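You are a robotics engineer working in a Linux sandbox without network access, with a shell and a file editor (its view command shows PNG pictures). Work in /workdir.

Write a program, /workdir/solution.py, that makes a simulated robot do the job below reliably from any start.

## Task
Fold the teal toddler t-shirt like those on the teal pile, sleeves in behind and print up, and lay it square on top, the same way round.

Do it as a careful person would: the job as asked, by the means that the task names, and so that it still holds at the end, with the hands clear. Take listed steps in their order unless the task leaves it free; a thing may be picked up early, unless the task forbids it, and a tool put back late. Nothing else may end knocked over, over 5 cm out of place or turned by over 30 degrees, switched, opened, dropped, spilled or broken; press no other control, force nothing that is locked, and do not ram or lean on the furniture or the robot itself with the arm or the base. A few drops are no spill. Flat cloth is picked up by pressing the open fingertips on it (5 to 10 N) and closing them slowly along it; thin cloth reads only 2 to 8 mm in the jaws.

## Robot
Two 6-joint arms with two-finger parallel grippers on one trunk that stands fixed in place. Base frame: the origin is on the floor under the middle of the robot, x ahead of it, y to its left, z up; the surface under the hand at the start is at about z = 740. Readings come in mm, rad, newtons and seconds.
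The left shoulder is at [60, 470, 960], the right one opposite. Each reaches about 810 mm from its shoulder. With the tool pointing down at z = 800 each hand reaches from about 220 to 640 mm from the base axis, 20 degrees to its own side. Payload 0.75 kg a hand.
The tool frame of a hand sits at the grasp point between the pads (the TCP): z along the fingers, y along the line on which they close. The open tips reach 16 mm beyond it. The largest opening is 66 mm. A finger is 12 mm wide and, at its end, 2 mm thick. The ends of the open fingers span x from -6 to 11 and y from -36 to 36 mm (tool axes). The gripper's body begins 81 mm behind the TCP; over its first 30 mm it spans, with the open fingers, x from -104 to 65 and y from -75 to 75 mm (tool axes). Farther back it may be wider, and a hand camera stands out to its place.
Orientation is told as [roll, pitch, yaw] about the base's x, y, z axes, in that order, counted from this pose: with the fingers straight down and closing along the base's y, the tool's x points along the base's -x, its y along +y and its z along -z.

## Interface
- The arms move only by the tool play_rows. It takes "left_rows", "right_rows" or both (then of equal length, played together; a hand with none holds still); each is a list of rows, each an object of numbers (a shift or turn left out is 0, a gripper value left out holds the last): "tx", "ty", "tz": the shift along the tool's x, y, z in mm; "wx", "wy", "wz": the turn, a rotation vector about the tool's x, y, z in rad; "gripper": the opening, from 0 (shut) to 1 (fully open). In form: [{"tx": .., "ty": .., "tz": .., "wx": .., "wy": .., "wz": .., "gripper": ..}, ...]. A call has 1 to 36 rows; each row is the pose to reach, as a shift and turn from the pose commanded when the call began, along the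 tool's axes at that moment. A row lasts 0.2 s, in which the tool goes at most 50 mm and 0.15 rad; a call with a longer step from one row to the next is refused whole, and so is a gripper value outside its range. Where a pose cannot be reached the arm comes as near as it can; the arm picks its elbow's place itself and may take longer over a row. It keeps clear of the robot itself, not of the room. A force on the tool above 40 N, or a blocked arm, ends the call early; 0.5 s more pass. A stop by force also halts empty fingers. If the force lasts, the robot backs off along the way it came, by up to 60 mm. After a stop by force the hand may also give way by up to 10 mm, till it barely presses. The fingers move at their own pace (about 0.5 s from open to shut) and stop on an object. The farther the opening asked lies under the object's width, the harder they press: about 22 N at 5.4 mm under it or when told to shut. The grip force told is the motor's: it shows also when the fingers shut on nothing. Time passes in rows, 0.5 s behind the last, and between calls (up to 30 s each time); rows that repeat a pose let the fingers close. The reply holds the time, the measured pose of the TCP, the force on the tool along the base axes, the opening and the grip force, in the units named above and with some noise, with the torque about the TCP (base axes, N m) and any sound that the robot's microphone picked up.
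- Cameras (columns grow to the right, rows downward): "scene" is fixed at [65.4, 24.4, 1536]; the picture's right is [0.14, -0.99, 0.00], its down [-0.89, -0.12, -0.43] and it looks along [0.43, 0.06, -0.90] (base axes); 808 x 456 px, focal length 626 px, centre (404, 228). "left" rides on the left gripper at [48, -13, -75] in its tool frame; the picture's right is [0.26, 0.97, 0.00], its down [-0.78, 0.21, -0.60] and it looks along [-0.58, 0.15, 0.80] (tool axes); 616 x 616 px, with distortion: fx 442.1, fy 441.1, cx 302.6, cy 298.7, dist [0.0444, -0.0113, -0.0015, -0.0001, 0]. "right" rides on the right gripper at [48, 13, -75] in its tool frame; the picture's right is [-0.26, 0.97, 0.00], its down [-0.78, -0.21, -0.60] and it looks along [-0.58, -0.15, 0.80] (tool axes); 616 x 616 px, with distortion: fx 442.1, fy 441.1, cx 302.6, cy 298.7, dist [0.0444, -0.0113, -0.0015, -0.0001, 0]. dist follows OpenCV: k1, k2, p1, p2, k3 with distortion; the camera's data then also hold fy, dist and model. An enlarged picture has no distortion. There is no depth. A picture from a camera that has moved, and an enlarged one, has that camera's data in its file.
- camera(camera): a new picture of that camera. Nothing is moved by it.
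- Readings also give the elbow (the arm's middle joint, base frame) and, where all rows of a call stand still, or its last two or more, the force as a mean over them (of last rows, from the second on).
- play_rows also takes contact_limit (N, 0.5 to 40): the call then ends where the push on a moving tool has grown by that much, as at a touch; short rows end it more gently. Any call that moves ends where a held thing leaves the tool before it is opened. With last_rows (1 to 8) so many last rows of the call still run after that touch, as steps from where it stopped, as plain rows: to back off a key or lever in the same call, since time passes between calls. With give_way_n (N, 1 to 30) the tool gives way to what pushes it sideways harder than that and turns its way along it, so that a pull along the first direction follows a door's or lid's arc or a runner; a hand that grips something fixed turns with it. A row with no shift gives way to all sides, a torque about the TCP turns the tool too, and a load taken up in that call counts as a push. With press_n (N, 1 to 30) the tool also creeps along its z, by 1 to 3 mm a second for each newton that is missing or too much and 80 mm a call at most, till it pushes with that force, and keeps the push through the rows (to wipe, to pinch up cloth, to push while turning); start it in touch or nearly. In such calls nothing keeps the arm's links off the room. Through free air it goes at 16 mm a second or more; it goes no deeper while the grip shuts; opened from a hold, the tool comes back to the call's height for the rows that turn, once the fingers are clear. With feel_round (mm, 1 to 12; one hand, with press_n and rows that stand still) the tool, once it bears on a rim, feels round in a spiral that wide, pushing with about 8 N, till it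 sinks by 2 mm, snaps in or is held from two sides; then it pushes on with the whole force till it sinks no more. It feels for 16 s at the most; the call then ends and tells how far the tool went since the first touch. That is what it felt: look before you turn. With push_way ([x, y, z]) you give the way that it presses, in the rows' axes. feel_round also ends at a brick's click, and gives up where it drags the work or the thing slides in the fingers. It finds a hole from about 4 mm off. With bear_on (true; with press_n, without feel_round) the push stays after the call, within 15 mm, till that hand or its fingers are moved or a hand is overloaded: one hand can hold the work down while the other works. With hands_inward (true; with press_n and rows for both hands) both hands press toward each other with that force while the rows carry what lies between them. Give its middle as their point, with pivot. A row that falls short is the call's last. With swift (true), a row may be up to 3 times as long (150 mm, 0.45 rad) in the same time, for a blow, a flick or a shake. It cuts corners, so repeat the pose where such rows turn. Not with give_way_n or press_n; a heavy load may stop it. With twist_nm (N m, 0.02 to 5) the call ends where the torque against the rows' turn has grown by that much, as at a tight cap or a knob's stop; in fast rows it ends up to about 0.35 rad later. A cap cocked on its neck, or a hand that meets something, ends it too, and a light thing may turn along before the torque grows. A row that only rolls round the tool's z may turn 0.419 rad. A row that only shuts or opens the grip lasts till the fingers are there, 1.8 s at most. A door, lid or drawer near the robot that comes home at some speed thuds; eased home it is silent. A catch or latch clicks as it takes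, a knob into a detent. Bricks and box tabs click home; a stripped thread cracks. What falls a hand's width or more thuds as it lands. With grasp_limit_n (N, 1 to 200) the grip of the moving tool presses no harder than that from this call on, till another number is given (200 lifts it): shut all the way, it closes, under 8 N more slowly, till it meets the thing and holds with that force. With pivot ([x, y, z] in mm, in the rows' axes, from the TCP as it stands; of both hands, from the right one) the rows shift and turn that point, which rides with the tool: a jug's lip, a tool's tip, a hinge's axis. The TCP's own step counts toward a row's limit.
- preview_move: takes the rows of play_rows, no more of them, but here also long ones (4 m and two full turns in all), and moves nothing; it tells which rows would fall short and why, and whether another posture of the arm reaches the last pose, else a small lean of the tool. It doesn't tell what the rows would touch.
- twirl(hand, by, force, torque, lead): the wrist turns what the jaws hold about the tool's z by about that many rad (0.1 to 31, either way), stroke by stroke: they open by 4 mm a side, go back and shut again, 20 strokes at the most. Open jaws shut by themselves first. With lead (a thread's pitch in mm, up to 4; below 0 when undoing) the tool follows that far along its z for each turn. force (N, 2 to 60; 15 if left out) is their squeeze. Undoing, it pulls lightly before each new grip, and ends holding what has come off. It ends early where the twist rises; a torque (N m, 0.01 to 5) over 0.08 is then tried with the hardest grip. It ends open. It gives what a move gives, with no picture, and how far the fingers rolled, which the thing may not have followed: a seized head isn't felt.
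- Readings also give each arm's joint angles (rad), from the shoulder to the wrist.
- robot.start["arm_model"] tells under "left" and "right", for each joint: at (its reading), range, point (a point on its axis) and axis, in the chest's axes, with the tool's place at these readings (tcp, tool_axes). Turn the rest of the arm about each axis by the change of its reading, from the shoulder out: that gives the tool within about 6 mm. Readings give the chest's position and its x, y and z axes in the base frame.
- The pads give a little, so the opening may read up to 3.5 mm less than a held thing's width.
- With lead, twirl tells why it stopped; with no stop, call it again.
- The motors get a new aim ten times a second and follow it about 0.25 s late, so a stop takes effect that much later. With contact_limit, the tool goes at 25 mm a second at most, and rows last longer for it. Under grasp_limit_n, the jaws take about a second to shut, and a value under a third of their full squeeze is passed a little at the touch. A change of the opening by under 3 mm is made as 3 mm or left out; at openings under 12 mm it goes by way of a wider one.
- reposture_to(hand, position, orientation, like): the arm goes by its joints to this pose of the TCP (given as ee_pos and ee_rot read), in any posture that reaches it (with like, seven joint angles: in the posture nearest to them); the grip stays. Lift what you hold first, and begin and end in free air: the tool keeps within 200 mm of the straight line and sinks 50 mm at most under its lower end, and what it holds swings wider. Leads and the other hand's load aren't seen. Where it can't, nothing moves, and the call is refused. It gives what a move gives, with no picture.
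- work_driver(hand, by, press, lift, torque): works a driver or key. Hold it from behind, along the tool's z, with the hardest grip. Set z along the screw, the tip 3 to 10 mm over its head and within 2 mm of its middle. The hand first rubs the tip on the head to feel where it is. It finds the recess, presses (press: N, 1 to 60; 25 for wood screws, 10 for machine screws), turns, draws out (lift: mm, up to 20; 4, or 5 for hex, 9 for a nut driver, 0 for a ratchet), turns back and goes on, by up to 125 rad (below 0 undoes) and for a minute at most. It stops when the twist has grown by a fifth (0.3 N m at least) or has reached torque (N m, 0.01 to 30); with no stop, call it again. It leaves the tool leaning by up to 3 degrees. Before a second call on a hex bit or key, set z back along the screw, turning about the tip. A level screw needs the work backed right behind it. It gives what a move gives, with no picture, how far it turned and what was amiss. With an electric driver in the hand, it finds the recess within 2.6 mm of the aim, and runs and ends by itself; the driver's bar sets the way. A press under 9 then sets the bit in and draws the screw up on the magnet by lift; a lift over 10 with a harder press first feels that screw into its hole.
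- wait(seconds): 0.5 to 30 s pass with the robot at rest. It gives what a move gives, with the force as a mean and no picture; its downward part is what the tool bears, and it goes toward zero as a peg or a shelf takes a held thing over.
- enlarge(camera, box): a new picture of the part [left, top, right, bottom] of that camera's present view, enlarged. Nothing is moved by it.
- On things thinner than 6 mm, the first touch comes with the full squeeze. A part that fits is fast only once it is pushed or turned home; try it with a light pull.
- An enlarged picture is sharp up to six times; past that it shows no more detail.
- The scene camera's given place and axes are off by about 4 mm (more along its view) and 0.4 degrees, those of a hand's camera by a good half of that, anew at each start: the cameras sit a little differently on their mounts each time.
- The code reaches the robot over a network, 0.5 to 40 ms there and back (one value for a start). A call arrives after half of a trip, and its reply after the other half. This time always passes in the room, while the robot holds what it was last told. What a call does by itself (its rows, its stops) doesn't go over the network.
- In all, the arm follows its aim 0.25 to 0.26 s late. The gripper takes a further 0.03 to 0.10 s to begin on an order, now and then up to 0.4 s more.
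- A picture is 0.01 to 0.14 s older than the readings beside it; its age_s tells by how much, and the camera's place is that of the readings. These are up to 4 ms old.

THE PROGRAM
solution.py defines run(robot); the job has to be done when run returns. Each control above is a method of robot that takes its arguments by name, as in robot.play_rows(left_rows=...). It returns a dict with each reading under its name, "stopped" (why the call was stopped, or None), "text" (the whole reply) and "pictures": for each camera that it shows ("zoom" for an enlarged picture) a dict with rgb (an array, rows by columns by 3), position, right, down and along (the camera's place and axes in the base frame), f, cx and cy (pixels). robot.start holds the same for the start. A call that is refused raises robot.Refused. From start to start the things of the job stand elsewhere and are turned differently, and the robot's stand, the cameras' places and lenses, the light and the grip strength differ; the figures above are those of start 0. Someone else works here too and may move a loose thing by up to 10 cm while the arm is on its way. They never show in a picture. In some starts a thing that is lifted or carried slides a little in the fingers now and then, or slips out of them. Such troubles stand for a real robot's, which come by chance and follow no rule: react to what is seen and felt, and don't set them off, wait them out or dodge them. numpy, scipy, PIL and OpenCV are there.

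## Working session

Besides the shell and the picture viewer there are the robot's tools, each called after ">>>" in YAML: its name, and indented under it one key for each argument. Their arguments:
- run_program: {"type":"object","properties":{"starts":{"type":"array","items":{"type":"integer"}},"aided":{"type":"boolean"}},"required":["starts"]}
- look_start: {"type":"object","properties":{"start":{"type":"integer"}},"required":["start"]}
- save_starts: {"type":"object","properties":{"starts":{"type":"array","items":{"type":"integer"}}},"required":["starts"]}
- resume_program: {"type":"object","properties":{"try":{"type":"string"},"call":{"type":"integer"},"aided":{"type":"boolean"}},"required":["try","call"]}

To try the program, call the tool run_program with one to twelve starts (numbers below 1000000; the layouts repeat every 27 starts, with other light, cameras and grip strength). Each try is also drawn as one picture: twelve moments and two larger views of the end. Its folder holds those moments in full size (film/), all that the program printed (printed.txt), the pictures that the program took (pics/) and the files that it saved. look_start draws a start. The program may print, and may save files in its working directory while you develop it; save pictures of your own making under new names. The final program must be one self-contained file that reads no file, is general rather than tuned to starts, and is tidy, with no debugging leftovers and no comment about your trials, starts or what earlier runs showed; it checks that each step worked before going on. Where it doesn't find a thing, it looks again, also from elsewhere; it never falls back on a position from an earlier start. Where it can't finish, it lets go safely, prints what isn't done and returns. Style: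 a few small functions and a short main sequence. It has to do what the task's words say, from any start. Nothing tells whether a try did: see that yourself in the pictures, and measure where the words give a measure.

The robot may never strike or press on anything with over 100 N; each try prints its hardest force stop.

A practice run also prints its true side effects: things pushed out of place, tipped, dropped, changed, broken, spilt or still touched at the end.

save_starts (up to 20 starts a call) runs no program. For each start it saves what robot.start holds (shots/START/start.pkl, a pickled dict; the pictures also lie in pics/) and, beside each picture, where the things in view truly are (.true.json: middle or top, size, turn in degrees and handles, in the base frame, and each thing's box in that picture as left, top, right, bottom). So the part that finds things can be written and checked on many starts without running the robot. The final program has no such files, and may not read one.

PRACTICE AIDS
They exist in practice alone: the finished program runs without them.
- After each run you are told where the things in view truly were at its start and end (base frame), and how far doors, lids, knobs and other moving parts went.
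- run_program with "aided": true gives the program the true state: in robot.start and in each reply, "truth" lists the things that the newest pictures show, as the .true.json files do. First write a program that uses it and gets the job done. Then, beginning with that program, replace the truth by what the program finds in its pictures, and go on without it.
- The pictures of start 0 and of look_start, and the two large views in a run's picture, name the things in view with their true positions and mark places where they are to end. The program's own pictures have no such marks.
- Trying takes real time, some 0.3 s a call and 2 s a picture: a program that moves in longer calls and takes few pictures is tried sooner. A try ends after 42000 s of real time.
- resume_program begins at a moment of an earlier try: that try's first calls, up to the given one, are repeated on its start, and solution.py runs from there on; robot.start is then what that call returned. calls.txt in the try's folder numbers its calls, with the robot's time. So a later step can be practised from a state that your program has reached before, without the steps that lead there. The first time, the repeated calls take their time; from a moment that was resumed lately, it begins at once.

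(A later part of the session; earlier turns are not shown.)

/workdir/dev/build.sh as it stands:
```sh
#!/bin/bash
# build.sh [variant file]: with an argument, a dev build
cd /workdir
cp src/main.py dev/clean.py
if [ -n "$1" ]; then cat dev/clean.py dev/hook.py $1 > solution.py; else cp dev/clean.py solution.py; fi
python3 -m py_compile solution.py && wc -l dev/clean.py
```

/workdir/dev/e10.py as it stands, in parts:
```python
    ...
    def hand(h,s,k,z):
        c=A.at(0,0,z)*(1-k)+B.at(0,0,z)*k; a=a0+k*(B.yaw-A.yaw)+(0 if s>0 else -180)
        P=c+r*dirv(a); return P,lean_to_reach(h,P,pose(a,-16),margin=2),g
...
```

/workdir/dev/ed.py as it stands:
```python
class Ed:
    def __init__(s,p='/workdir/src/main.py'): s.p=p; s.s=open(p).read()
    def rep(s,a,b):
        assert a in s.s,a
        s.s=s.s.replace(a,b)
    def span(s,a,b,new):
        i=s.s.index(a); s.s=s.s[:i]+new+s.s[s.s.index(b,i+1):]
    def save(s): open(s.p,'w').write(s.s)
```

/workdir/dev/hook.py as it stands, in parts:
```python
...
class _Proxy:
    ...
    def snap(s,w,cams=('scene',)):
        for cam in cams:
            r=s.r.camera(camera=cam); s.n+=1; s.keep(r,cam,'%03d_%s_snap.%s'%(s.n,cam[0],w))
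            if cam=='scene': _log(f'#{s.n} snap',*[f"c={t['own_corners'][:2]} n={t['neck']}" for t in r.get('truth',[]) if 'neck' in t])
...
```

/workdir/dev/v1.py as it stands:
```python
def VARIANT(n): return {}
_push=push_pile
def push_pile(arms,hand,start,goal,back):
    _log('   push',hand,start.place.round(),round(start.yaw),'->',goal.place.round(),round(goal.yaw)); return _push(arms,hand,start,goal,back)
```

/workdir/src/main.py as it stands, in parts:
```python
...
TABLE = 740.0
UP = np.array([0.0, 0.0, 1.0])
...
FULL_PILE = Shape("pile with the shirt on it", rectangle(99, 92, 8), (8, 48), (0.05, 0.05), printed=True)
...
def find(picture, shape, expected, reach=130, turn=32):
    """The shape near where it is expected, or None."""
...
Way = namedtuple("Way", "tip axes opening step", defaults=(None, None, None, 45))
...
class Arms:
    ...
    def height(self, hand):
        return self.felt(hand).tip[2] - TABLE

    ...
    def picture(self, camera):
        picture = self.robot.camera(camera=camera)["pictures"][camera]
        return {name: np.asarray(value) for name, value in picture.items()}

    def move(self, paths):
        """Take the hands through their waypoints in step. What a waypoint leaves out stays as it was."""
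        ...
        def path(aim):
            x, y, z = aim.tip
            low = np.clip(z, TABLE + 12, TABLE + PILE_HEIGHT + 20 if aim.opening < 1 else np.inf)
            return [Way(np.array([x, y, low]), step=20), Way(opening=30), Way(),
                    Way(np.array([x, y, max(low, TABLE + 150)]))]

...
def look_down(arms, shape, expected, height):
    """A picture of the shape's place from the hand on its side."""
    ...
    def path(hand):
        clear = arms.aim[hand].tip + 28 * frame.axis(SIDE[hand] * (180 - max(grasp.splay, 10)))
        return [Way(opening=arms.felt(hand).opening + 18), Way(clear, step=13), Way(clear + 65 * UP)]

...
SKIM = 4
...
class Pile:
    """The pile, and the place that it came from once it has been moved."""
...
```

```bash
cd /workdir && python3 - <<'E'
import sys; sys.path.insert(0,'dev')
from ed import Ed
e=Ed()
e.rep('''    level = height = arms.height(hand) + SKIM
    for way in ways:
''','''    level = height = arms.height(hand) + SKIM
    arms.move({hand: [Way(arms.aim[hand].tip * (1, 1, 0) + (TABLE + height) * UP)]})
    for way in ways:
''')
e.rep(''' * (way is not ways[0])''','')
e.rep('''np.arange(run_up, 0, -20)]''','''range(run_up - 18, 0, -18)]''')
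e.rep('''    """The pile's frame, seen closely by a hand."""
    def closely(frame):
        return find(look_down(arms, shape, frame, 150), shape, frame)

    found = expected and closely(expected)
''','''    """The pile's frame, seen from above if it lies in front of the robot, or else closely by a hand."""
    def closely(frame):
        return find(look_down(arms, shape, frame, 150), shape, frame)

    found = expected and (in_front(expected) and find(arms.picture("scene"), shape, expected) or closely(expected))
''')
e.rep('''def spot_pile(''','''def in_front(frame):
    return frame.place[1] > -130


def spot_pile(''')
e.rep('''        y = self.frame.place[1]
        if y > -130:
''','''        if in_front(self.frame):
            y = self.frame.place[1]
''')
e.save()
E
cat >> dev/v1.py <<'E'
_ppush=Pile.push
def _snap_push(s,arms,goal,hand="right"):
    _ppush(s,arms,goal,hand)
    if s.shape is FULL_PILE:
        arms.robot.snap('after_push'); 
Pile.push=_snap_push
E
dev/build.sh && python3 dev/dry2.py; sed -n '/^SKIM/,/^# ----.*the steps/p' src/main.py
```

```text
886 dev/clean.py
0 262 {'left plate': (10.2, '101lay_on_pile.release'), 'right plate': (13.6, '101lay_on_pile.release')}
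1 250 {'left plate': (13.6, '94lay_on_pile.release'), 'right plate': (13.6, '94lay_on_pile.release')}
2 245 {'left plate': (6.1, '91lay_on_pile.release')}
3 261 {'left plate': (13.6, '98lay_on_pile.release'), 'right plate': (2.8, '135put_back.push.push_pile')}
4 251 {'left plate': (13.0, '94lay_on_pile.release'), 'right plate': (13.6, '94lay_on_pile.release')}
5 250 {'left plate': (6.1, '94lay_on_pile.release')}
6 251 {'left plate': (6.1, '93lay_on_pile.release')}
7 280 {'left plate': (6.1, '114lay_on_pile.release')}
8 246 {'left plate': (10.6, '91lay_on_pile.release'), 'right plate': (13.6, '91lay_on_pile.release'), 'right table': (14.2, '63meet_pile.bring.slide')}
9 265 {'left plate': (6.1, '103lay_on_pile.release')}
10 248 {'left plate': (6.1, '92lay_on_pile.release')}
11 248 {'left plate': (6.1, '92lay_on_pile.release')}
12 253 {'left plate': (9.3, '95lay_on_pile.release'), 'right plate': (13.6, '95lay_on_pile.release')}
13 251 {'left plate': (13.6, '94lay_on_pile.release'), 'right plate': (13.6, '94lay_on_pile.release')}
20 256 {'left plate': (6.1, '97lay_on_pile.release'), 'right plate': (9.4, '115put_back.push.push_pile')}
21 262 {'left plate': (13.6, '101lay_on_pile.release'), 'right plate': (13.6, '101lay_on_pile.release'), 'right table': (14.9, '16centre.bring.slide')}
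22 259 {'left plate': (6.1, '96lay_on_pile.release')}
23 263 {'left plate': (7.1, '102lay_on_pile.release')}
SKIM = 4


def course_of(start, goal):
    """The quarter of the pile in which its goal lies, and by how much the way is off that."""
    course = bearing(start.toward(goal, 0.5).local(goal.place))
    return 90 * round(course / 90), (course + 45) % 90 - 45


def on_the_way(start, goal, share):
    """A pushed pile follows its own sides, so it is turned toward the goal first, and its right way round last."""
    most = np.linalg.norm(goal.place - start.place) / 14
    swerve = np.clip(1.5 * course_of(start, goal)[1], -most, most)
    return start.toward(goal, share).moved(0, 0, 4 * share * (1 - share) * swerve)


def skim(arms, hand, ways):
    """Take fingers that touch the table through these places, just over it.

    On the table they jam, and too high over it they take only the top shirt. So their height is set right after
    each short stretch. They sink slowly, and rise whenever they touch the table again.
    """
    level = height = arms.height(hand) + SKIM
    arms.move({hand: [Way(arms.aim[hand].tip * (1, 1, 0) + (TABLE + height) * UP)]})
    for way in ways:
        arms.move({hand: [way._replace(tip=way.tip + height * UP)]})
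        level = arms.height(hand) + SKIM if arms.pressing(hand) > 9 else level - 0.4
        height += 0.8 * (level - arms.height(hand))


def push_pile(arms, hand, start, goal, back):
    """Push the pile's foot with the open fingers, which lean back by the given angle."""
    side = course_of(start, goal)[0]
    depth, run_up, least_x = (90, 54, 288) if side % 180 else (99, 26, 0)

    def way(share, gap, height=0, step=15):
        pile = on_the_way(start, goal, share)
        facing = pile.moved(0, 0, side)
        axes = lean(downward(facing.yaw if side % 180 else pile.yaw), facing.axis(180), back if side else 0)
        return Way(np.maximum(facing.at(-depth - gap, 0, height), (least_x, -np.inf, 0)), axes, FULL_OPENING, step)

    ahead = Way(axes=downward(0))
    arms.move({hand: [ahead, way(0, run_up, 140, 45), way(0, run_up, 40, 30), way(0, run_up, -4, 11), Way()]})
    press_lightly(arms, [hand])
    if arms.height(hand) > 16:
        raise Trouble("the fingers have come down on the pile")
    shares = np.linspace(0, 1, int(np.linalg.norm(goal.place - start.place) / 28) + 2)
    skim(arms, hand, [way(0, gap) for gap in range(run_up - 18, 0, -18)] + [way(share, 0) for share in shares])
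    arms.move({hand: [way(1, 25, 20), way(1, 30, 150, 40), ahead]})


class Pile:
    """The pile, and the place that it came from once it has been moved."""

    def __init__(self):
        self.frame, self.home, self.shape = None, None, PILE

    def spot(self, arms):
        self.frame = spot_pile(arms, self.shape, self.frame)

    def push(self, arms, goal, hand="right"):
        self.home = self.home or self.frame
        arms.park(SIDE.keys() - {hand})
        push_pile(arms, hand, self.frame, goal, 0 if self.shape is PILE else 22)
        self.frame = goal

    def make_room(self, arms, shape, frames):
        """Push the pile aside if it lies where this shape is to go."""
        sides = np.vstack(np.linspace(shape.outline, np.roll(shape.outline, 1, 0), 12))
        taken = np.array([frame.at(u, v) for frame in frames for u, v in sides])
        for least in 42, 30:
            self.spot(arms)
            room = off_outline(self.frame.local(taken), PILE.outline).min()
            if room > least:
                break
            self.push(arms, self.frame.moved(0, room - 65))
        arms.park()

    def berth(self, point, distance):
        """The frame that the pile can be pushed to sideways so that this point lies at that distance along its u."""
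        way = point - self.frame.place
        yaw = np.clip(bearing(way) - np.degrees(np.arccos(distance / np.linalg.norm(way))), -5, 15)
        return Frame(point, yaw).moved(-distance, 0)

    def fetch(self, arms, goal):
        """Push the pile sideways into the goal's line. How far along that line it ends doesn't matter."""
        for _ in range(3):
            self.spot(arms)
            self.push(arms, goal)
            arms.park()
            self.frame = see(arms, PILE, goal).frame
            goal = goal.moved(goal.local(self.frame.place)[0], 0)
            if self.frame.close_to(goal, 35, 18):
                return
        raise Trouble("the pile has not come within reach")

    def put_back(self, arms):
        """The left hand begins, till the right one gets round the pile. Near the robot it is aimed a little wide."""
        self.spot(arms)
        if in_front(self.frame):
            y = self.frame.place[1]
            self.push(arms, on_the_way(self.frame, self.home, (y + 175) / (y - self.home.place[1])), "left")
            arms.park()
        for pushes_left in (3, 2, 1, 0):
            self.spot(arms)
            if self.frame.close_to(self.home, 32, 18):
                return
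            if pushes_left:
                self.push(arms, Frame(self.home.place + (12 * (self.home.place[0] < 345), 0), self.home.yaw))
        raise Trouble("it does not go where it is pushed")


# ---------------------------------------------------------------- the steps
```

```bash
cd /workdir && sed -i "s/    if s.shape is FULL_PILE:/    if s.shape is FULL_PILE:\n        arms.park()/" dev/v1.py && cat dev/v1.py && dev/build.sh dev/v1.py && cp src/main.py dev/main_040.py
```

```text
def VARIANT(n): return {}
_push=push_pile
def push_pile(arms,hand,start,goal,back):
    _log('   push',hand,start.place.round(),round(start.yaw),'->',goal.place.round(),round(goal.yaw)); return _push(arms,hand,start,goal,back)
_ppush=Pile.push
def _snap_push(s,arms,goal,hand="right"):
    _ppush(s,arms,goal,hand)
    if s.shape is FULL_PILE:
        arms.park()
        arms.robot.snap('after_push'); 
Pile.push=_snap_push
886 dev/clean.py
```

>>> run_program:
  starts: [334,329,333,354,352,353,355,357,359,362,363,364]
  aided: true

```text
start 334: the program ran to its end; ended at 285 s after 207 calls; force stops 0; side effects: none; picture: runs/040_start334/film.png
truly, at the start (base frame, mm): teal toddler t-shirt middle [444.0, 47.0, 742.0], its own corners (two of the hem, then the upper outer ends) [[303.0, -165.0, 742.0], [201.0, 119.0, 742.0], [461.0, 298.0, 743.0], [618.0, -135.0, 743.0]], the middle of its top edge [614.0, 108.0, 742.0], 100% lying open; folded teal t-shirt middle [440.0, -382.0, 770.0], turned -74.0 degrees; folded teal t-shirt middle [443.0, -372.0, 750.0], turned -76.0 degrees
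truly, at the end (base frame, mm): teal toddler t-shirt middle [438.0, -365.0, 792.0], its own corners (two of the hem, then the upper outer ends) [[504.0, -318.0, 790.0], [521.0, -374.0, 789.0], [457.0, -370.0, 785.0], [389.0, -347.0, 788.0]], the middle of its top edge [529.0, -323.0, 782.0], 31% lying open; folded teal t-shirt middle [449.0, -355.0, 770.0], turned -72.0 degrees; folded teal t-shirt middle [454.0, -351.0, 750.0], turned -75.0 degrees

start 329: the program ran to its end; ended at 283 s after 206 calls; force stops 0; side effects: none; picture: runs/040_start329/film.png
truly, at the start (base frame, mm): teal toddler t-shirt middle [438.0, 50.0, 742.0], its own corners (two of the hem, then the upper outer ends) [[217.0, -77.0, 742.0], [251.0, 222.0, 742.0], [564.0, 267.0, 743.0], [512.0, -191.0, 743.0]], the middle of its top edge [617.0, 29.0, 742.0], 100% lying open; folded teal t-shirt middle [454.0, -429.0, 770.0], turned -81.0 degrees; folded teal t-shirt middle [459.0, -420.0, 750.0], turned -84.0 degrees
truly, at the end (base frame, mm): teal toddler t-shirt middle [460.0, -413.0, 792.0], its own corners (two of the hem, then the upper outer ends) [[534.0, -371.0, 789.0], [544.0, -438.0, 789.0], [480.0, -428.0, 785.0], [442.0, -395.0, 785.0]], the middle of its top edge [559.0, -400.0, 784.0], 31% lying open; folded teal t-shirt middle [472.0, -404.0, 770.0], turned -82.0 degrees; folded teal t-shirt middle [480.0, -399.0, 750.0], turned -81.0 degrees

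start 333: the program ran to its end; ended at 317 s after 228 calls; force stops 0; side effects: none; picture: runs/040_start333/film.png
truly, at the start (base frame, mm): teal toddler t-shirt middle [438.0, 72.0, 742.0], its own corners (two of the hem, then the upper outer ends) [[192.0, 8.0, 742.0], [303.0, 288.0, 742.0], [617.0, 249.0, 743.0], [448.0, -179.0, 743.0]], the middle of its top edge [606.0, 6.0, 742.0], 100% lying open
truly, at the end (base frame, mm): teal toddler t-shirt middle [447.0, -387.0, 792.0], its own corners (two of the hem, then the upper outer ends) [[516.0, -331.0, 789.0], [539.0, -392.0, 789.0], [453.0, -396.0, 785.0], [409.0, -356.0, 790.0]], the middle of its top edge [541.0, -363.0, 788.0], 30% lying open; folded teal t-shirt middle [466.0, -388.0, 770.0], turned -72.0 degrees; folded teal t-shirt middle [468.0, -377.0, 750.0], turned -75.0 degrees

start 354: the program ran to its end; ended at 325 s after 231 calls; force stops 0; side effects: none; picture: runs/040_start354/film.png
truly, at the start (base frame, mm): teal toddler t-shirt middle [435.0, -54.0, 742.0], its own corners (two of the hem, then the upper outer ends) [[220.0, -191.0, 742.0], [241.0, 110.0, 742.0], [551.0, 168.0, 743.0], [520.0, -291.0, 743.0]], the middle of its top edge [614.0, -67.0, 742.0], 100% lying open; folded teal t-shirt middle [339.0, -520.0, 770.0], turned -61.0 degrees; folded teal t-shirt middle [339.0, -513.0, 750.0], turned -63.0 degrees
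truly, at the end (base frame, mm): teal toddler t-shirt middle [348.0, -551.0, 791.0], its own corners (two of the hem, then the upper outer ends) [[412.0, -473.0, 790.0], [443.0, -556.0, 790.0], [347.0, -524.0, 785.0], [311.0, -492.0, 790.0]], the middle of its top edge [440.0, -520.0, 789.0], 30% lying open; folded teal t-shirt middle [353.0, -545.0, 770.0], turned -66.0 degrees; folded teal t-shirt middle [353.0, -543.0, 750.0], turned -66.0 degrees

start 352: the program ran to its end; ended at 302 s after 211 calls; force stops 0; side effects: none; picture: runs/040_start352/film.png
truly, at the start (base frame, mm): teal toddler t-shirt middle [433.0, 64.0, 742.0], its own corners (two of the hem, then the upper outer ends) [[233.0, -93.0, 742.0], [223.0, 208.0, 743.0], [526.0, 298.0, 743.0], [542.0, -162.0, 743.0]], the middle of its top edge [613.0, 70.0, 742.0], 100% lying open; folded teal t-shirt middle [320.0, -409.0, 770.0], turned -94.0 degrees; folded teal t-shirt middle [325.0, -404.0, 750.0], turned -96.0 degrees
truly, at the end (base frame, mm): teal toddler t-shirt middle [332.0, -413.0, 792.0], its own corners (two of the hem, then the upper outer ends) [[409.0, -394.0, 789.0], [399.0, -461.0, 789.0], [338.0, -399.0, 786.0], [316.0, -383.0, 787.0]], the middle of its top edge [435.0, -429.0, 782.0], 31% lying open; folded teal t-shirt middle [343.0, -407.0, 770.0], turned -97.0 degrees; folded teal t-shirt middle [349.0, -410.0, 750.0], turned -97.0 degrees

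start 353: the program ran to its end; ended at 302 s after 210 calls; force stops 0; side effects: none; picture: runs/040_start353/film.png
truly, at the start (base frame, mm): teal toddler t-shirt middle [454.0, 43.0, 742.0], its own corners (two of the hem, then the upper outer ends) [[244.0, -101.0, 742.0], [254.0, 200.0, 743.0], [562.0, 270.0, 743.0], [548.0, -190.0, 743.0]], the middle of its top edge [634.0, 37.0, 742.0], 100% lying open; folded teal t-shirt middle [424.0, -363.0, 770.0], turned -79.0 degrees; folded teal t-shirt middle [429.0, -354.0, 750.0], turned -82.0 degrees
truly, at the end (base frame, mm): teal toddler t-shirt middle [406.0, -375.0, 792.0], its own corners (two of the hem, then the upper outer ends) [[483.0, -329.0, 791.0], [490.0, -391.0, 790.0], [408.0, -357.0, 786.0], [409.0, -316.0, 790.0]], the middle of its top edge [505.0, -381.0, 784.0], 30% lying open; folded teal t-shirt middle [407.0, -375.0, 770.0], turned -83.0 degrees; folded teal t-shirt middle [415.0, -369.0, 750.0], turned -83.0 degrees

start 355: the program ran to its end; ended at 301 s after 216 calls; force stops 0; side effects: none; picture: runs/040_start355/film.png
truly, at the start (base frame, mm): teal toddler t-shirt middle [442.0, 28.0, 742.0], its own corners (two of the hem, then the upper outer ends) [[244.0, -132.0, 742.0], [230.0, 169.0, 743.0], [532.0, 263.0, 743.0], [554.0, -197.0, 743.0]], the middle of its top edge [622.0, 37.0, 742.0], 100% lying open; folded teal t-shirt middle [357.0, -430.0, 770.0], turned -92.0 degrees; folded teal t-shirt middle [363.0, -425.0, 750.0], turned -95.0 degrees
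truly, at the end (base frame, mm): teal toddler t-shirt middle [366.0, -427.0, 792.0], its own corners (two of the hem, then the upper outer ends) [[463.0, -403.0, 790.0], [456.0, -460.0, 790.0], [373.0, -407.0, 791.0], [357.0, -411.0, 785.0]], the middle of its top edge [448.0, -449.0, 791.0], 29% lying open; folded teal t-shirt middle [375.0, -424.0, 770.0], turned -95.0 degrees; folded teal t-shirt middle [381.0, -427.0, 750.0], turned -95.0 degrees

start 357: the program ran to its end; ended at 287 s after 208 calls; force stops 0; side effects: none; picture: runs/040_start357/film.png
truly, at the start (base frame, mm): teal toddler t-shirt middle [413.0, -26.0, 742.0], its own corners (two of the hem, then the upper outer ends) [[187.0, -142.0, 742.0], [234.0, 155.0, 742.0], [549.0, 186.0, 743.0], [477.0, -269.0, 743.0]], the middle of its top edge [591.0, -54.0, 742.0], 100% lying open; folded teal t-shirt middle [439.0, -407.0, 770.0], turned -62.0 degrees; folded teal t-shirt middle [440.0, -399.0, 750.0], turned -64.0 degrees
truly, at the end (base frame, mm): teal toddler t-shirt middle [437.0, -402.0, 792.0], its own corners (two of the hem, then the upper outer ends) [[490.0, -338.0, 789.0], [517.0, -396.0, 790.0], [444.0, -365.0, 790.0], [386.0, -360.0, 791.0]], the middle of its top edge [534.0, -363.0, 782.0], 31% lying open; folded teal t-shirt middle [447.0, -396.0, 770.0], turned -62.0 degrees; folded teal t-shirt middle [449.0, -395.0, 750.0], turned -64.0 degrees

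start 359: the program ran to its end; ended at 289 s after 206 calls; force stops 0; side effects: none; picture: runs/040_start359/film.png
truly, at the start (base frame, mm): teal toddler t-shirt middle [420.0, 64.0, 742.0], its own corners (two of the hem, then the upper outer ends) [[191.0, -46.0, 742.0], [246.0, 250.0, 742.0], [561.0, 272.0, 743.0], [477.0, -181.0, 743.0]], the middle of its top edge [597.0, 31.0, 742.0], 100% lying open; folded teal t-shirt middle [369.0, -359.0, 770.0], turned -86.0 degrees; folded teal t-shirt middle [374.0, -353.0, 750.0], turned -89.0 degrees
truly, at the end (base frame, mm): teal toddler t-shirt middle [367.0, -375.0, 792.0], its own corners (two of the hem, then the upper outer ends) [[444.0, -370.0, 789.0], [446.0, -409.0, 790.0], [380.0, -382.0, 786.0], [345.0, -328.0, 791.0]], the middle of its top edge [464.0, -372.0, 783.0], 29% lying open; folded teal t-shirt middle [382.0, -364.0, 770.0], turned -88.0 degrees; folded teal t-shirt middle [388.0, -365.0, 750.0], turned -88.0 degrees

start 362: the program ran to its end; ended at 286 s after 203 calls; force stops 0; side effects: none; picture: runs/040_start362/film.png
truly, at the start (base frame, mm): teal toddler t-shirt middle [437.0, 115.0, 742.0], its own corners (two of the hem, then the upper outer ends) [[239.0, -45.0, 742.0], [225.0, 256.0, 742.0], [527.0, 350.0, 743.0], [549.0, -110.0, 743.0]], the middle of its top edge [617.0, 124.0, 742.0], 100% lying open; folded teal t-shirt middle [446.0, -387.0, 770.0], turned -96.0 degrees; folded teal t-shirt middle [451.0, -383.0, 750.0], turned -99.0 degrees
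truly, at the end (base frame, mm): teal toddler t-shirt middle [462.0, -390.0, 792.0], its own corners (two of the hem, then the upper outer ends) [[550.0, -360.0, 790.0], [554.0, -419.0, 791.0], [478.0, -370.0, 804.0], [451.0, -360.0, 794.0]], the middle of its top edge [556.0, -404.0, 790.0], 29% lying open; folded teal t-shirt middle [475.0, -384.0, 770.0], turned -93.0 degrees; folded teal t-shirt middle [482.0, -386.0, 750.0], turned -93.0 degrees

start 363: the program ran to its end; ended at 324 s after 235 calls; force stops 0; side effects: none; picture: runs/040_start363/film.png
truly, at the start (base frame, mm): teal toddler t-shirt middle [415.0, -52.0, 742.0], its own corners (two of the hem, then the upper outer ends) [[242.0, -239.0, 742.0], [185.0, 57.0, 742.0], [470.0, 193.0, 743.0], [558.0, -259.0, 743.0]], the middle of its top edge [591.0, -18.0, 742.0], 100% lying open; folded teal t-shirt middle [394.0, -474.0, 770.0], turned -93.0 degrees; folded teal t-shirt middle [399.0, -470.0, 750.0], turned -95.0 degrees
truly, at the end (base frame, mm): teal toddler t-shirt middle [397.0, -465.0, 792.0], its own corners (two of the hem, then the upper outer ends) [[491.0, -445.0, 789.0], [492.0, -486.0, 791.0], [397.0, -464.0, 785.0], [391.0, -413.0, 790.0]], the middle of its top edge [484.0, -485.0, 792.0], 30% lying open; folded teal t-shirt middle [403.0, -465.0, 770.0], turned -95.0 degrees; folded teal t-shirt middle [410.0, -466.0, 750.0], turned -94.0 degrees

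start 364: the program ran to its end; ended at 300 s after 218 calls; force stops 0; side effects: none; picture: runs/040_start364/film.png
truly, at the start (base frame, mm): teal toddler t-shirt middle [460.0, 15.0, 742.0], its own corners (two of the hem, then the upper outer ends) [[256.0, -137.0, 742.0], [254.0, 164.0, 742.0], [559.0, 246.0, 743.0], [562.0, -214.0, 743.0]], the middle of its top edge [640.0, 16.0, 742.0], 100% lying open; folded teal t-shirt middle [333.0, -415.0, 770.0], turned -75.0 degrees; folded teal t-shirt middle [336.0, -405.0, 750.0], turned -77.0 degrees
truly, at the end (base frame, mm): teal toddler t-shirt middle [324.0, -428.0, 792.0], its own corners (two of the hem, then the upper outer ends) [[405.0, -375.0, 789.0], [417.0, -443.0, 789.0], [321.0, -440.0, 785.0], [311.0, -391.0, 786.0]], the middle of its top edge [414.0, -410.0, 787.0], 30% lying open; folded teal t-shirt middle [331.0, -422.0, 770.0], turned -78.0 degrees; folded teal t-shirt middle [331.0, -418.0, 750.0], turned -79.0 degrees
```

```bash
cd /workdir; ls; wc -l src/main.py; cat dev/build.sh; sed -n 1,330p src/main.py
```

```text
__pycache__
dev
m.png
m1.png
m2.png
pics
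runs
shots
solution.py
src
start0
886 src/main.py
#!/bin/bash
# build.sh [variant file]: with an argument, a dev build
cd /workdir
cp src/main.py dev/clean.py
if [ -n "$1" ]; then cat dev/clean.py dev/hook.py $1 > solution.py; else cp dev/clean.py solution.py; fi
python3 -m py_compile solution.py && wc -l dev/clean.py
"""Fold the teal t-shirt and lay it square on the teal pile.

The shirt lies on its front. Each side is folded in by its hem corner and its
sleeve, the shoulders are laid on the hem, and the bundle is turned round on the
table. It takes two hands to carry and only one reaches the pile, so the pile is
slid over, the shirt is drawn onto it, and the pile is slid back.

Lengths are in mm and angles in degrees. On a garment, u points from the hem to
the collar and v to the left of that.
"""
from collections import namedtuple
from contextlib import suppress

import cv2
import numpy as np
from scipy.optimize import least_squares
from scipy.spatial.transform import Rotation

TABLE = 740.0
UP = np.array([0.0, 0.0, 1.0])
SIDE = {"left": 1, "right": -1}


class Trouble(Exception):
    """A step did not go as it should."""


# ---------------------------------------------------------------- geometry

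def heading(yaw):
    return np.array([np.cos(np.radians(yaw)), np.sin(np.radians(yaw)), 0.0])


def bearing(direction):
    return np.degrees(np.arctan2(direction[1], direction[0]))


def wrap(angle):
    return (angle + 180) % 360 - 180


def blend(a, b, share):
    return a + share * (b - a)


class Frame:
    """A place and a direction on the table."""

    def __init__(self, place, yaw):
        self.place, self.yaw = np.array(place[:2], float), float(yaw)

    def axis(self, angle=0):
        return heading(self.yaw + angle)

    def at(self, u, v, height=0):
        return np.append(self.place, TABLE + height) + u * self.axis() + v * self.axis(90)

    def moved(self, u, v, turn=0):
        return Frame(self.at(u, v), wrap(self.yaw + turn))

    def local(self, points):
        return (np.asarray(points)[..., :2] - self.place) @ np.array([self.axis(), self.axis(90)])[:, :2].T

    def toward(self, other, share):
        return Frame(blend(self.place, other.place, share), self.yaw + share * wrap(other.yaw - self.yaw))

    def close_to(self, other, distance, angle):
        return np.linalg.norm(self.place - other.place) < distance and abs(wrap(self.yaw - other.yaw)) < angle


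# ---------------------------------------------------------------- shapes

Shape = namedtuple("Shape", "name outline heights stretch printed", defaults=(False,))
Found = namedtuple("Found", "shape frame scale agreement rim")
Rim = namedtuple("Rim", "points normals")

PILE_HEIGHT = 41
HEM, NECK = -287, 98
OPEN_SIDE = [(HEM, 150), (-54, 150), (-70, 188), (10, 238), (21, 229), (68, 142)]
CORNER_IN = [(HEM + 6, 76), (-140, 97), (-72, 117), (-84, 153), (-22, 216), (-10, 214), (54, 139)]
SIDE_IN = [(HEM + 6, 76), (-190, 90), (88, 89)]
COLLAR = [(101, 62), (112, 50), (102, 32), (NECK, 12)]


def garment(left, right):
    return np.array(left + COLLAR + [(u, -v) for u, v in reversed(right + COLLAR)], float)


def rectangle(u, v, corner):
    quarter = np.array([(u - corner, v), (u, v - corner)], float)
    return np.vstack([quarter, quarter[::-1] * (1, -1), -quarter, quarter[::-1] * (-1, 1)])


def middle_of(shape, frame):
    return frame.at(*(shape.outline.max(0) + shape.outline.min(0)) / 2)


def size_of(shape):
    return np.ptp(shape.outline, axis=0).max()


FLAT = Shape("open shirt", garment(OPEN_SIDE, OPEN_SIDE), (2, 3), (0.01, 0.01))
NARROWING = [Shape("half-folded shirt", garment(*sides), (2, 4), (0.01, 0.01))
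             for sides in [(CORNER_IN, OPEN_SIDE), (SIDE_IN, OPEN_SIDE), (SIDE_IN, CORNER_IN)]]
STRIP = Shape("shirt with both sleeves in", garment(SIDE_IN, SIDE_IN), (3, 6), (0.03, 0.08))
BUNDLE = Shape("folded shirt", garment(*[[(-92, 90), SIDE_IN[-1]]] * 2), (4, 12), (0.08, 0.08), printed=True)
PILE = Shape("pile", rectangle(93, 86, 10), (8, 34), (0.03, 0.03), printed=True)
FULL_PILE = Shape("pile with the shirt on it", rectangle(99, 92, 8), (8, 48), (0.05, 0.05), printed=True)


# ---------------------------------------------------------------- seeing

def project(picture, points):
    offset = points - picture["position"]
    depth = np.maximum(offset @ picture["along"], 1e-3)
    x, y = offset @ picture["right"] / depth, offset @ picture["down"] / depth
    k1, k2, p1, p2, k3 = picture.get("dist", np.zeros(5))
    r = np.minimum(x * x + y * y, 2.5)
    radial = 1 + k1 * r + k2 * r ** 2 + k3 * r ** 3
    x, y = x * radial + 2 * p1 * x * y + p2 * (r + 2 * x * x), y * radial + p1 * (r + 2 * y * y) + 2 * p2 * x * y
    return picture["cx"] + picture["f"] * x, picture["cy"] + picture.get("fy", picture["f"]) * y


class Plan:
    """A picture laid flat around a place: where it shows cloth, bare table and anything light."""

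    def __init__(self, picture, place, radius, heights, step):
        self.camera, self.heights, self.step = np.array(picture["position"]), heights, step
        span = np.arange(-radius, radius + step, step)
        self.grid = np.stack(np.meshgrid(place[0] + span, place[1] + span, TABLE + np.mean(heights),
                                         indexing="ij"), -1)[:, :, 0]
        column, row = (np.clip(c - 0.5, -9, 9999).astype(np.float32) for c in project(picture, self.grid))
        smooth = cv2.GaussianBlur(picture["rgb"].astype(np.float32), (0, 0), 1.0)
        red, green, blue = cv2.remap(smooth, column, row, cv2.INTER_LINEAR).transpose(2, 0, 1)
        teal = self.sift((green - red) / (green + red + 8) > 0.10, cv2.MORPH_OPEN, 3)
        blobs = cv2.findContours(self.sift(teal, cv2.MORPH_CLOSE, 6), cv2.RETR_EXTERNAL, cv2.CHAIN_APPROX_NONE)[0]
        self.cloth = cv2.drawContours(np.zeros(teal.shape, np.uint8), blobs, -1, 1, -1) > 0
        self.light = (teal == 0) & (red > (np.median(green[teal > 0]) if teal.any() else 255))
        wood = ((red - blue) / (red + blue + 8) > 0.13) & (red > 0.4 * np.percentile(smooth[..., 0], 90))
        self.bare = self.sift(wood & (self.sift(self.cloth, cv2.MORPH_CLOSE, 30) == 0), cv2.MORPH_OPEN, 3) > 0

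    def sift(self, mask, operation, size):
        width = int(size / self.step / 2 + 0.5) * 2 + 1
        return cv2.morphologyEx(mask.astype(np.uint8), operation, np.ones((width, width), np.uint8))

    def rim(self):
        """Where cloth borders on bare table. The camera sees the foot of near edges and the top of far ones."""
        cloth = self.cloth.astype(np.uint8)
        cells = np.argwhere(cloth > cv2.erode(cloth, cv2.getStructuringElement(cv2.MORPH_CROSS, (3, 3))))
        slope = np.stack(np.gradient(cv2.GaussianBlur(cloth.astype(np.float32), (0, 0), 3 / self.step)), -1)
        normals = -slope[tuple(cells.T)]
        normals /= np.linalg.norm(normals, axis=1, keepdims=True) + 1e-9
        beyond = np.rint(cells + normals * np.array([5, 10])[:, None, None] / self.step).astype(int)
        real = self.bare[tuple(np.clip(beyond, 0, len(cloth) - 1).T)].any(1)
        points, normals = self.grid[tuple(cells[real].T)], normals[real]
        near = ((points - self.camera)[:, :2] * normals).sum(1) < 0
        return Rim(self.raised(points, np.where(near, *self.heights)) + normals * self.step / 2, normals)

    def raised(self, points, height):
        """Where things that show at these points of the plan are, if they lie at this height."""
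        rays = points - self.camera
        return (self.camera + rays * ((TABLE + height - self.camera[2]) / rays[:, 2])[:, None])[:, :2]

    def motif(self, frame):
        """The (u, v) of the print on a folded shirt that lies in this frame."""
        points = frame.local(self.raised(self.grid[self.light], self.heights[1] + 8))
        return points[(abs(points) < 65).all(1)]

    def right_way_round(self, shape, frame):
        """Of the four ways in which a square shape fits, the one that has the print away from the collar."""
        middle = Frame(middle_of(shape, frame), frame.yaw)
        motif = self.motif(middle)
        turn = 90 * round(bearing((8, 0) - motif.mean(0)) / 90) if len(motif) else 0
        return middle.moved(0, 0, turn).moved(*middle.local(frame.place))

    def search(self, outline, yaws, place, reach):
        """The frame in which the outline best parts cloth from table."""
        votes = (self.cloth.astype(np.float32) - self.bare)[::2, ::2]
        grid, step = self.grid[::2, ::2, :2], 2 * self.step
        allowed = np.linalg.norm(grid - place, axis=-1) < reach
        middle = (outline.max(0) + outline.min(0)) / 2
        half = int(np.linalg.norm(outline - middle, axis=1).max() / step) + 8
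        best = None
        for yaw in yaws:
            corners = Frame((0, 0), -yaw).local(outline - middle)[:, ::-1] / step + half
            inside = cv2.fillPoly(np.zeros((2 * half + 1,) * 2, np.float32), [np.rint(corners).astype(np.int32)], 1)
            stencil = cv2.dilate(inside, np.ones((11, 11))) * -1 + inside * 2
            score = np.where(allowed, cv2.filter2D(votes, -1, stencil, borderType=cv2.BORDER_CONSTANT), -np.inf)
            cell = np.unravel_index(score.argmax(), score.shape)
            if best is None or score[cell] > best[0]:
                best = score[cell], Frame(Frame(grid[cell], yaw).at(*-middle), yaw)
        return best[1]

    def match(self, frame, outline):
        """The shares of a band along the outline that are seen, and that show cloth within and table without."""
        cells, cloth, bare = self.grid[::3, ::3].reshape(-1, 3), self.cloth[::3, ::3].ravel(), self.bare[::3, ::3].ravel()
        outside = np.min([off_outline(frame.local(self.raised(cells, height)), outline) for height in self.heights], 0)
        band = (abs(outside) > 12) & (abs(outside) < 28)
        seen = band & (cloth | bare)
        return seen.sum() / band.sum(), (seen & (cloth == (outside < 0))).sum() / (seen.sum() + 1)


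def off_outline(points, outline):
    """How far each point lies outside the outline."""
    sides = np.roll(outline, -1, 0) - outline
    offsets = points[:, None] - outline
    offsets -= np.clip((offsets * sides).sum(-1) / (sides * sides).sum(-1), 0, 1)[..., None] * sides
    nearest = np.linalg.norm(offsets, axis=-1).argmin(1)
    offsets, sides = offsets[np.arange(len(points)), nearest], sides[nearest]
    return np.linalg.norm(offsets, axis=1) * np.sign(sides[:, 0] * offsets[:, 1] - sides[:, 1] * offsets[:, 0])


def fit(points, shape, rough):
    """The frame and the stretch with which the shape's outline runs through the points."""
    def cost(guess):
        misfit = off_outline(Frame(guess, guess[2]).local(points), shape.outline * guess[3:])
        return np.r_[np.arcsinh(misfit / 2), 4 * (guess[3:] - 1) / shape.stretch, (guess[:2] - rough.place) / 20]

    best = least_squares(cost, [*rough.place, rough.yaw, 1, 1], x_scale=[1, 1, 0.3, 0.005, 0.005]).x
    return Frame(best, best[2]), best[3:]


def find(picture, shape, expected, reach=130, turn=32):
    """The shape near where it is expected, or None."""
    middle = middle_of(shape, expected)[:2]
    plan = Plan(picture, middle, reach + 0.75 * size_of(shape), shape.heights, 2)
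    rough = plan.search(shape.outline, expected.yaw + np.arange(-turn, turn + 1, 4), middle, reach)
    if shape is BUNDLE:
        rough = plan.right_way_round(shape, rough)
    rim = plan.rim()
    points = rim.points[abs(off_outline(rough.local(rim.points), shape.outline)) < 25]
    if len(points) < 90:
        return None
    frame, scale = fit(points, shape, rough)
    seen, agreement = plan.match(frame, shape.outline * scale)
    if seen < 0.28 or agreement < (0.8 if shape.printed else 0.87) or shape.printed and len(plan.motif(frame)) < 150:
        return None
    if np.linalg.norm(middle_of(shape, frame)[:2] - middle) > reach + 20:
        return None
    return Found(shape, frame, scale, agreement, rim)


def edge_offset(rim, point, outward, half_span):
    """How far beyond the point the cloth's edge with this outward direction runs, or None if it isn't seen."""
    along, across = Frame(point, bearing(outward)).local(rim.points).T
    fits = (rim.normals @ outward[:2] > 0.75) & (abs(across) < half_span) & (abs(along) < 38)
    return np.median(along[fits]) if fits.sum() >= 6 else None


# ---------------------------------------------------------------- moving

Way = namedtuple("Way", "tip axes opening step", defaults=(None, None, None, 45))

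SHOULDER = {hand: np.array([60.0, 470.0 * side, 960.0]) for hand, side in SIDE.items()}
STRAIGHT_DOWN = np.diag([-1.0, 1.0, -1.0])
TCP_TO_TIP, WRIST_TO_TIP = 16, 216
FULL_OPENING = 66
MOST_ROWS, MOST_TURN = 36, 0.14


def lean(axes, toward, angle):
    """Lean the hand's body toward a level direction."""
    hinge = np.cross(UP, toward)
    return Rotation.from_rotvec(hinge / np.linalg.norm(hinge) * np.radians(angle)).as_matrix() @ axes


def downward(yaw, forward=0):
    """Fingers down and camera facing along yaw, with the body leaning that way."""
    return lean(Rotation.from_euler("z", yaw, degrees=True).as_matrix() @ STRAIGHT_DOWN, heading(yaw), forward)


def reach_of(hand, point):
    return np.linalg.norm((point - SHOULDER[hand])[:2])


def within_reach(hand, tip, axes):
    """The same axes, leaning toward the shoulder as far as the arm needs to get there."""
    for angle in np.arange(0, 50, 0.5):
        leaning = lean(axes, SHOULDER[hand] - tip, angle)
        wrist = tip - WRIST_TO_TIP * leaning[:, 2] - SHOULDER[hand]
        if np.hypot(np.hypot(*wrist[:2]) - 302, wrist[2] - 46) < 294 or np.hypot(*wrist[:2]) < 302:
            break
    return leaning


def between(a, b, share):
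    turn = Rotation.from_matrix(a.axes.T @ b.axes).as_rotvec()
    return Way(blend(a.tip, b.tip, share), a.axes @ Rotation.from_rotvec(share * turn).as_matrix(),
               blend(a.opening, b.opening, share))


def row_count(a, b):
    turn = Rotation.from_matrix(a.axes.T @ b.axes).magnitude()
    return int(np.ceil(max(np.linalg.norm(b.tip - a.tip) / b.step, turn / MOST_TURN, 1)))


def row(start, way):
    shift = (way.tip - start.tip - TCP_TO_TIP * (way.axes - start.axes)[:, 2]) @ start.axes
    turn = Rotation.from_matrix(start.axes.T @ way.axes).as_rotvec()
    numbers = [*shift, *turn, np.clip(way.opening / FULL_OPENING, 0, 1)]
    return dict(zip(["tx", "ty", "tz", "wx", "wy", "wz", "gripper"], map(float, numbers)))


class Arms:
    """Both arms, each steered by the middle of its fingertips."""

    def __init__(self, robot):
        self.robot, self.reading = robot, robot.start
        self.aim = {hand: self.felt(hand) for hand in SIDE}

    def felt(self, hand):
        axes = Rotation.from_euler("xyz", self.reading[hand + "_ee_rot"]).as_matrix() @ STRAIGHT_DOWN
        return Way(self.reading[hand + "_ee_pos"] + TCP_TO_TIP * axes[:, 2], axes, self.reading[hand + "_finger_gap"])

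    def lag(self, hand):
        return self.aim[hand].tip - self.felt(hand).tip

    def height(self, hand):
        return self.felt(hand).tip[2] - TABLE

    def pressing(self, hand):
        return self.reading[hand + "_contact_force"][2]

    def picture(self, camera):
        picture = self.robot.camera(camera=camera)["pictures"][camera]
        return {name: np.asarray(value) for name, value in picture.items()}

    def move(self, paths):
        """Take the hands through their waypoints in step. What a waypoint leaves out stays as it was."""
        here, plan = {hand: self.aim[hand] for hand in paths}, []
```

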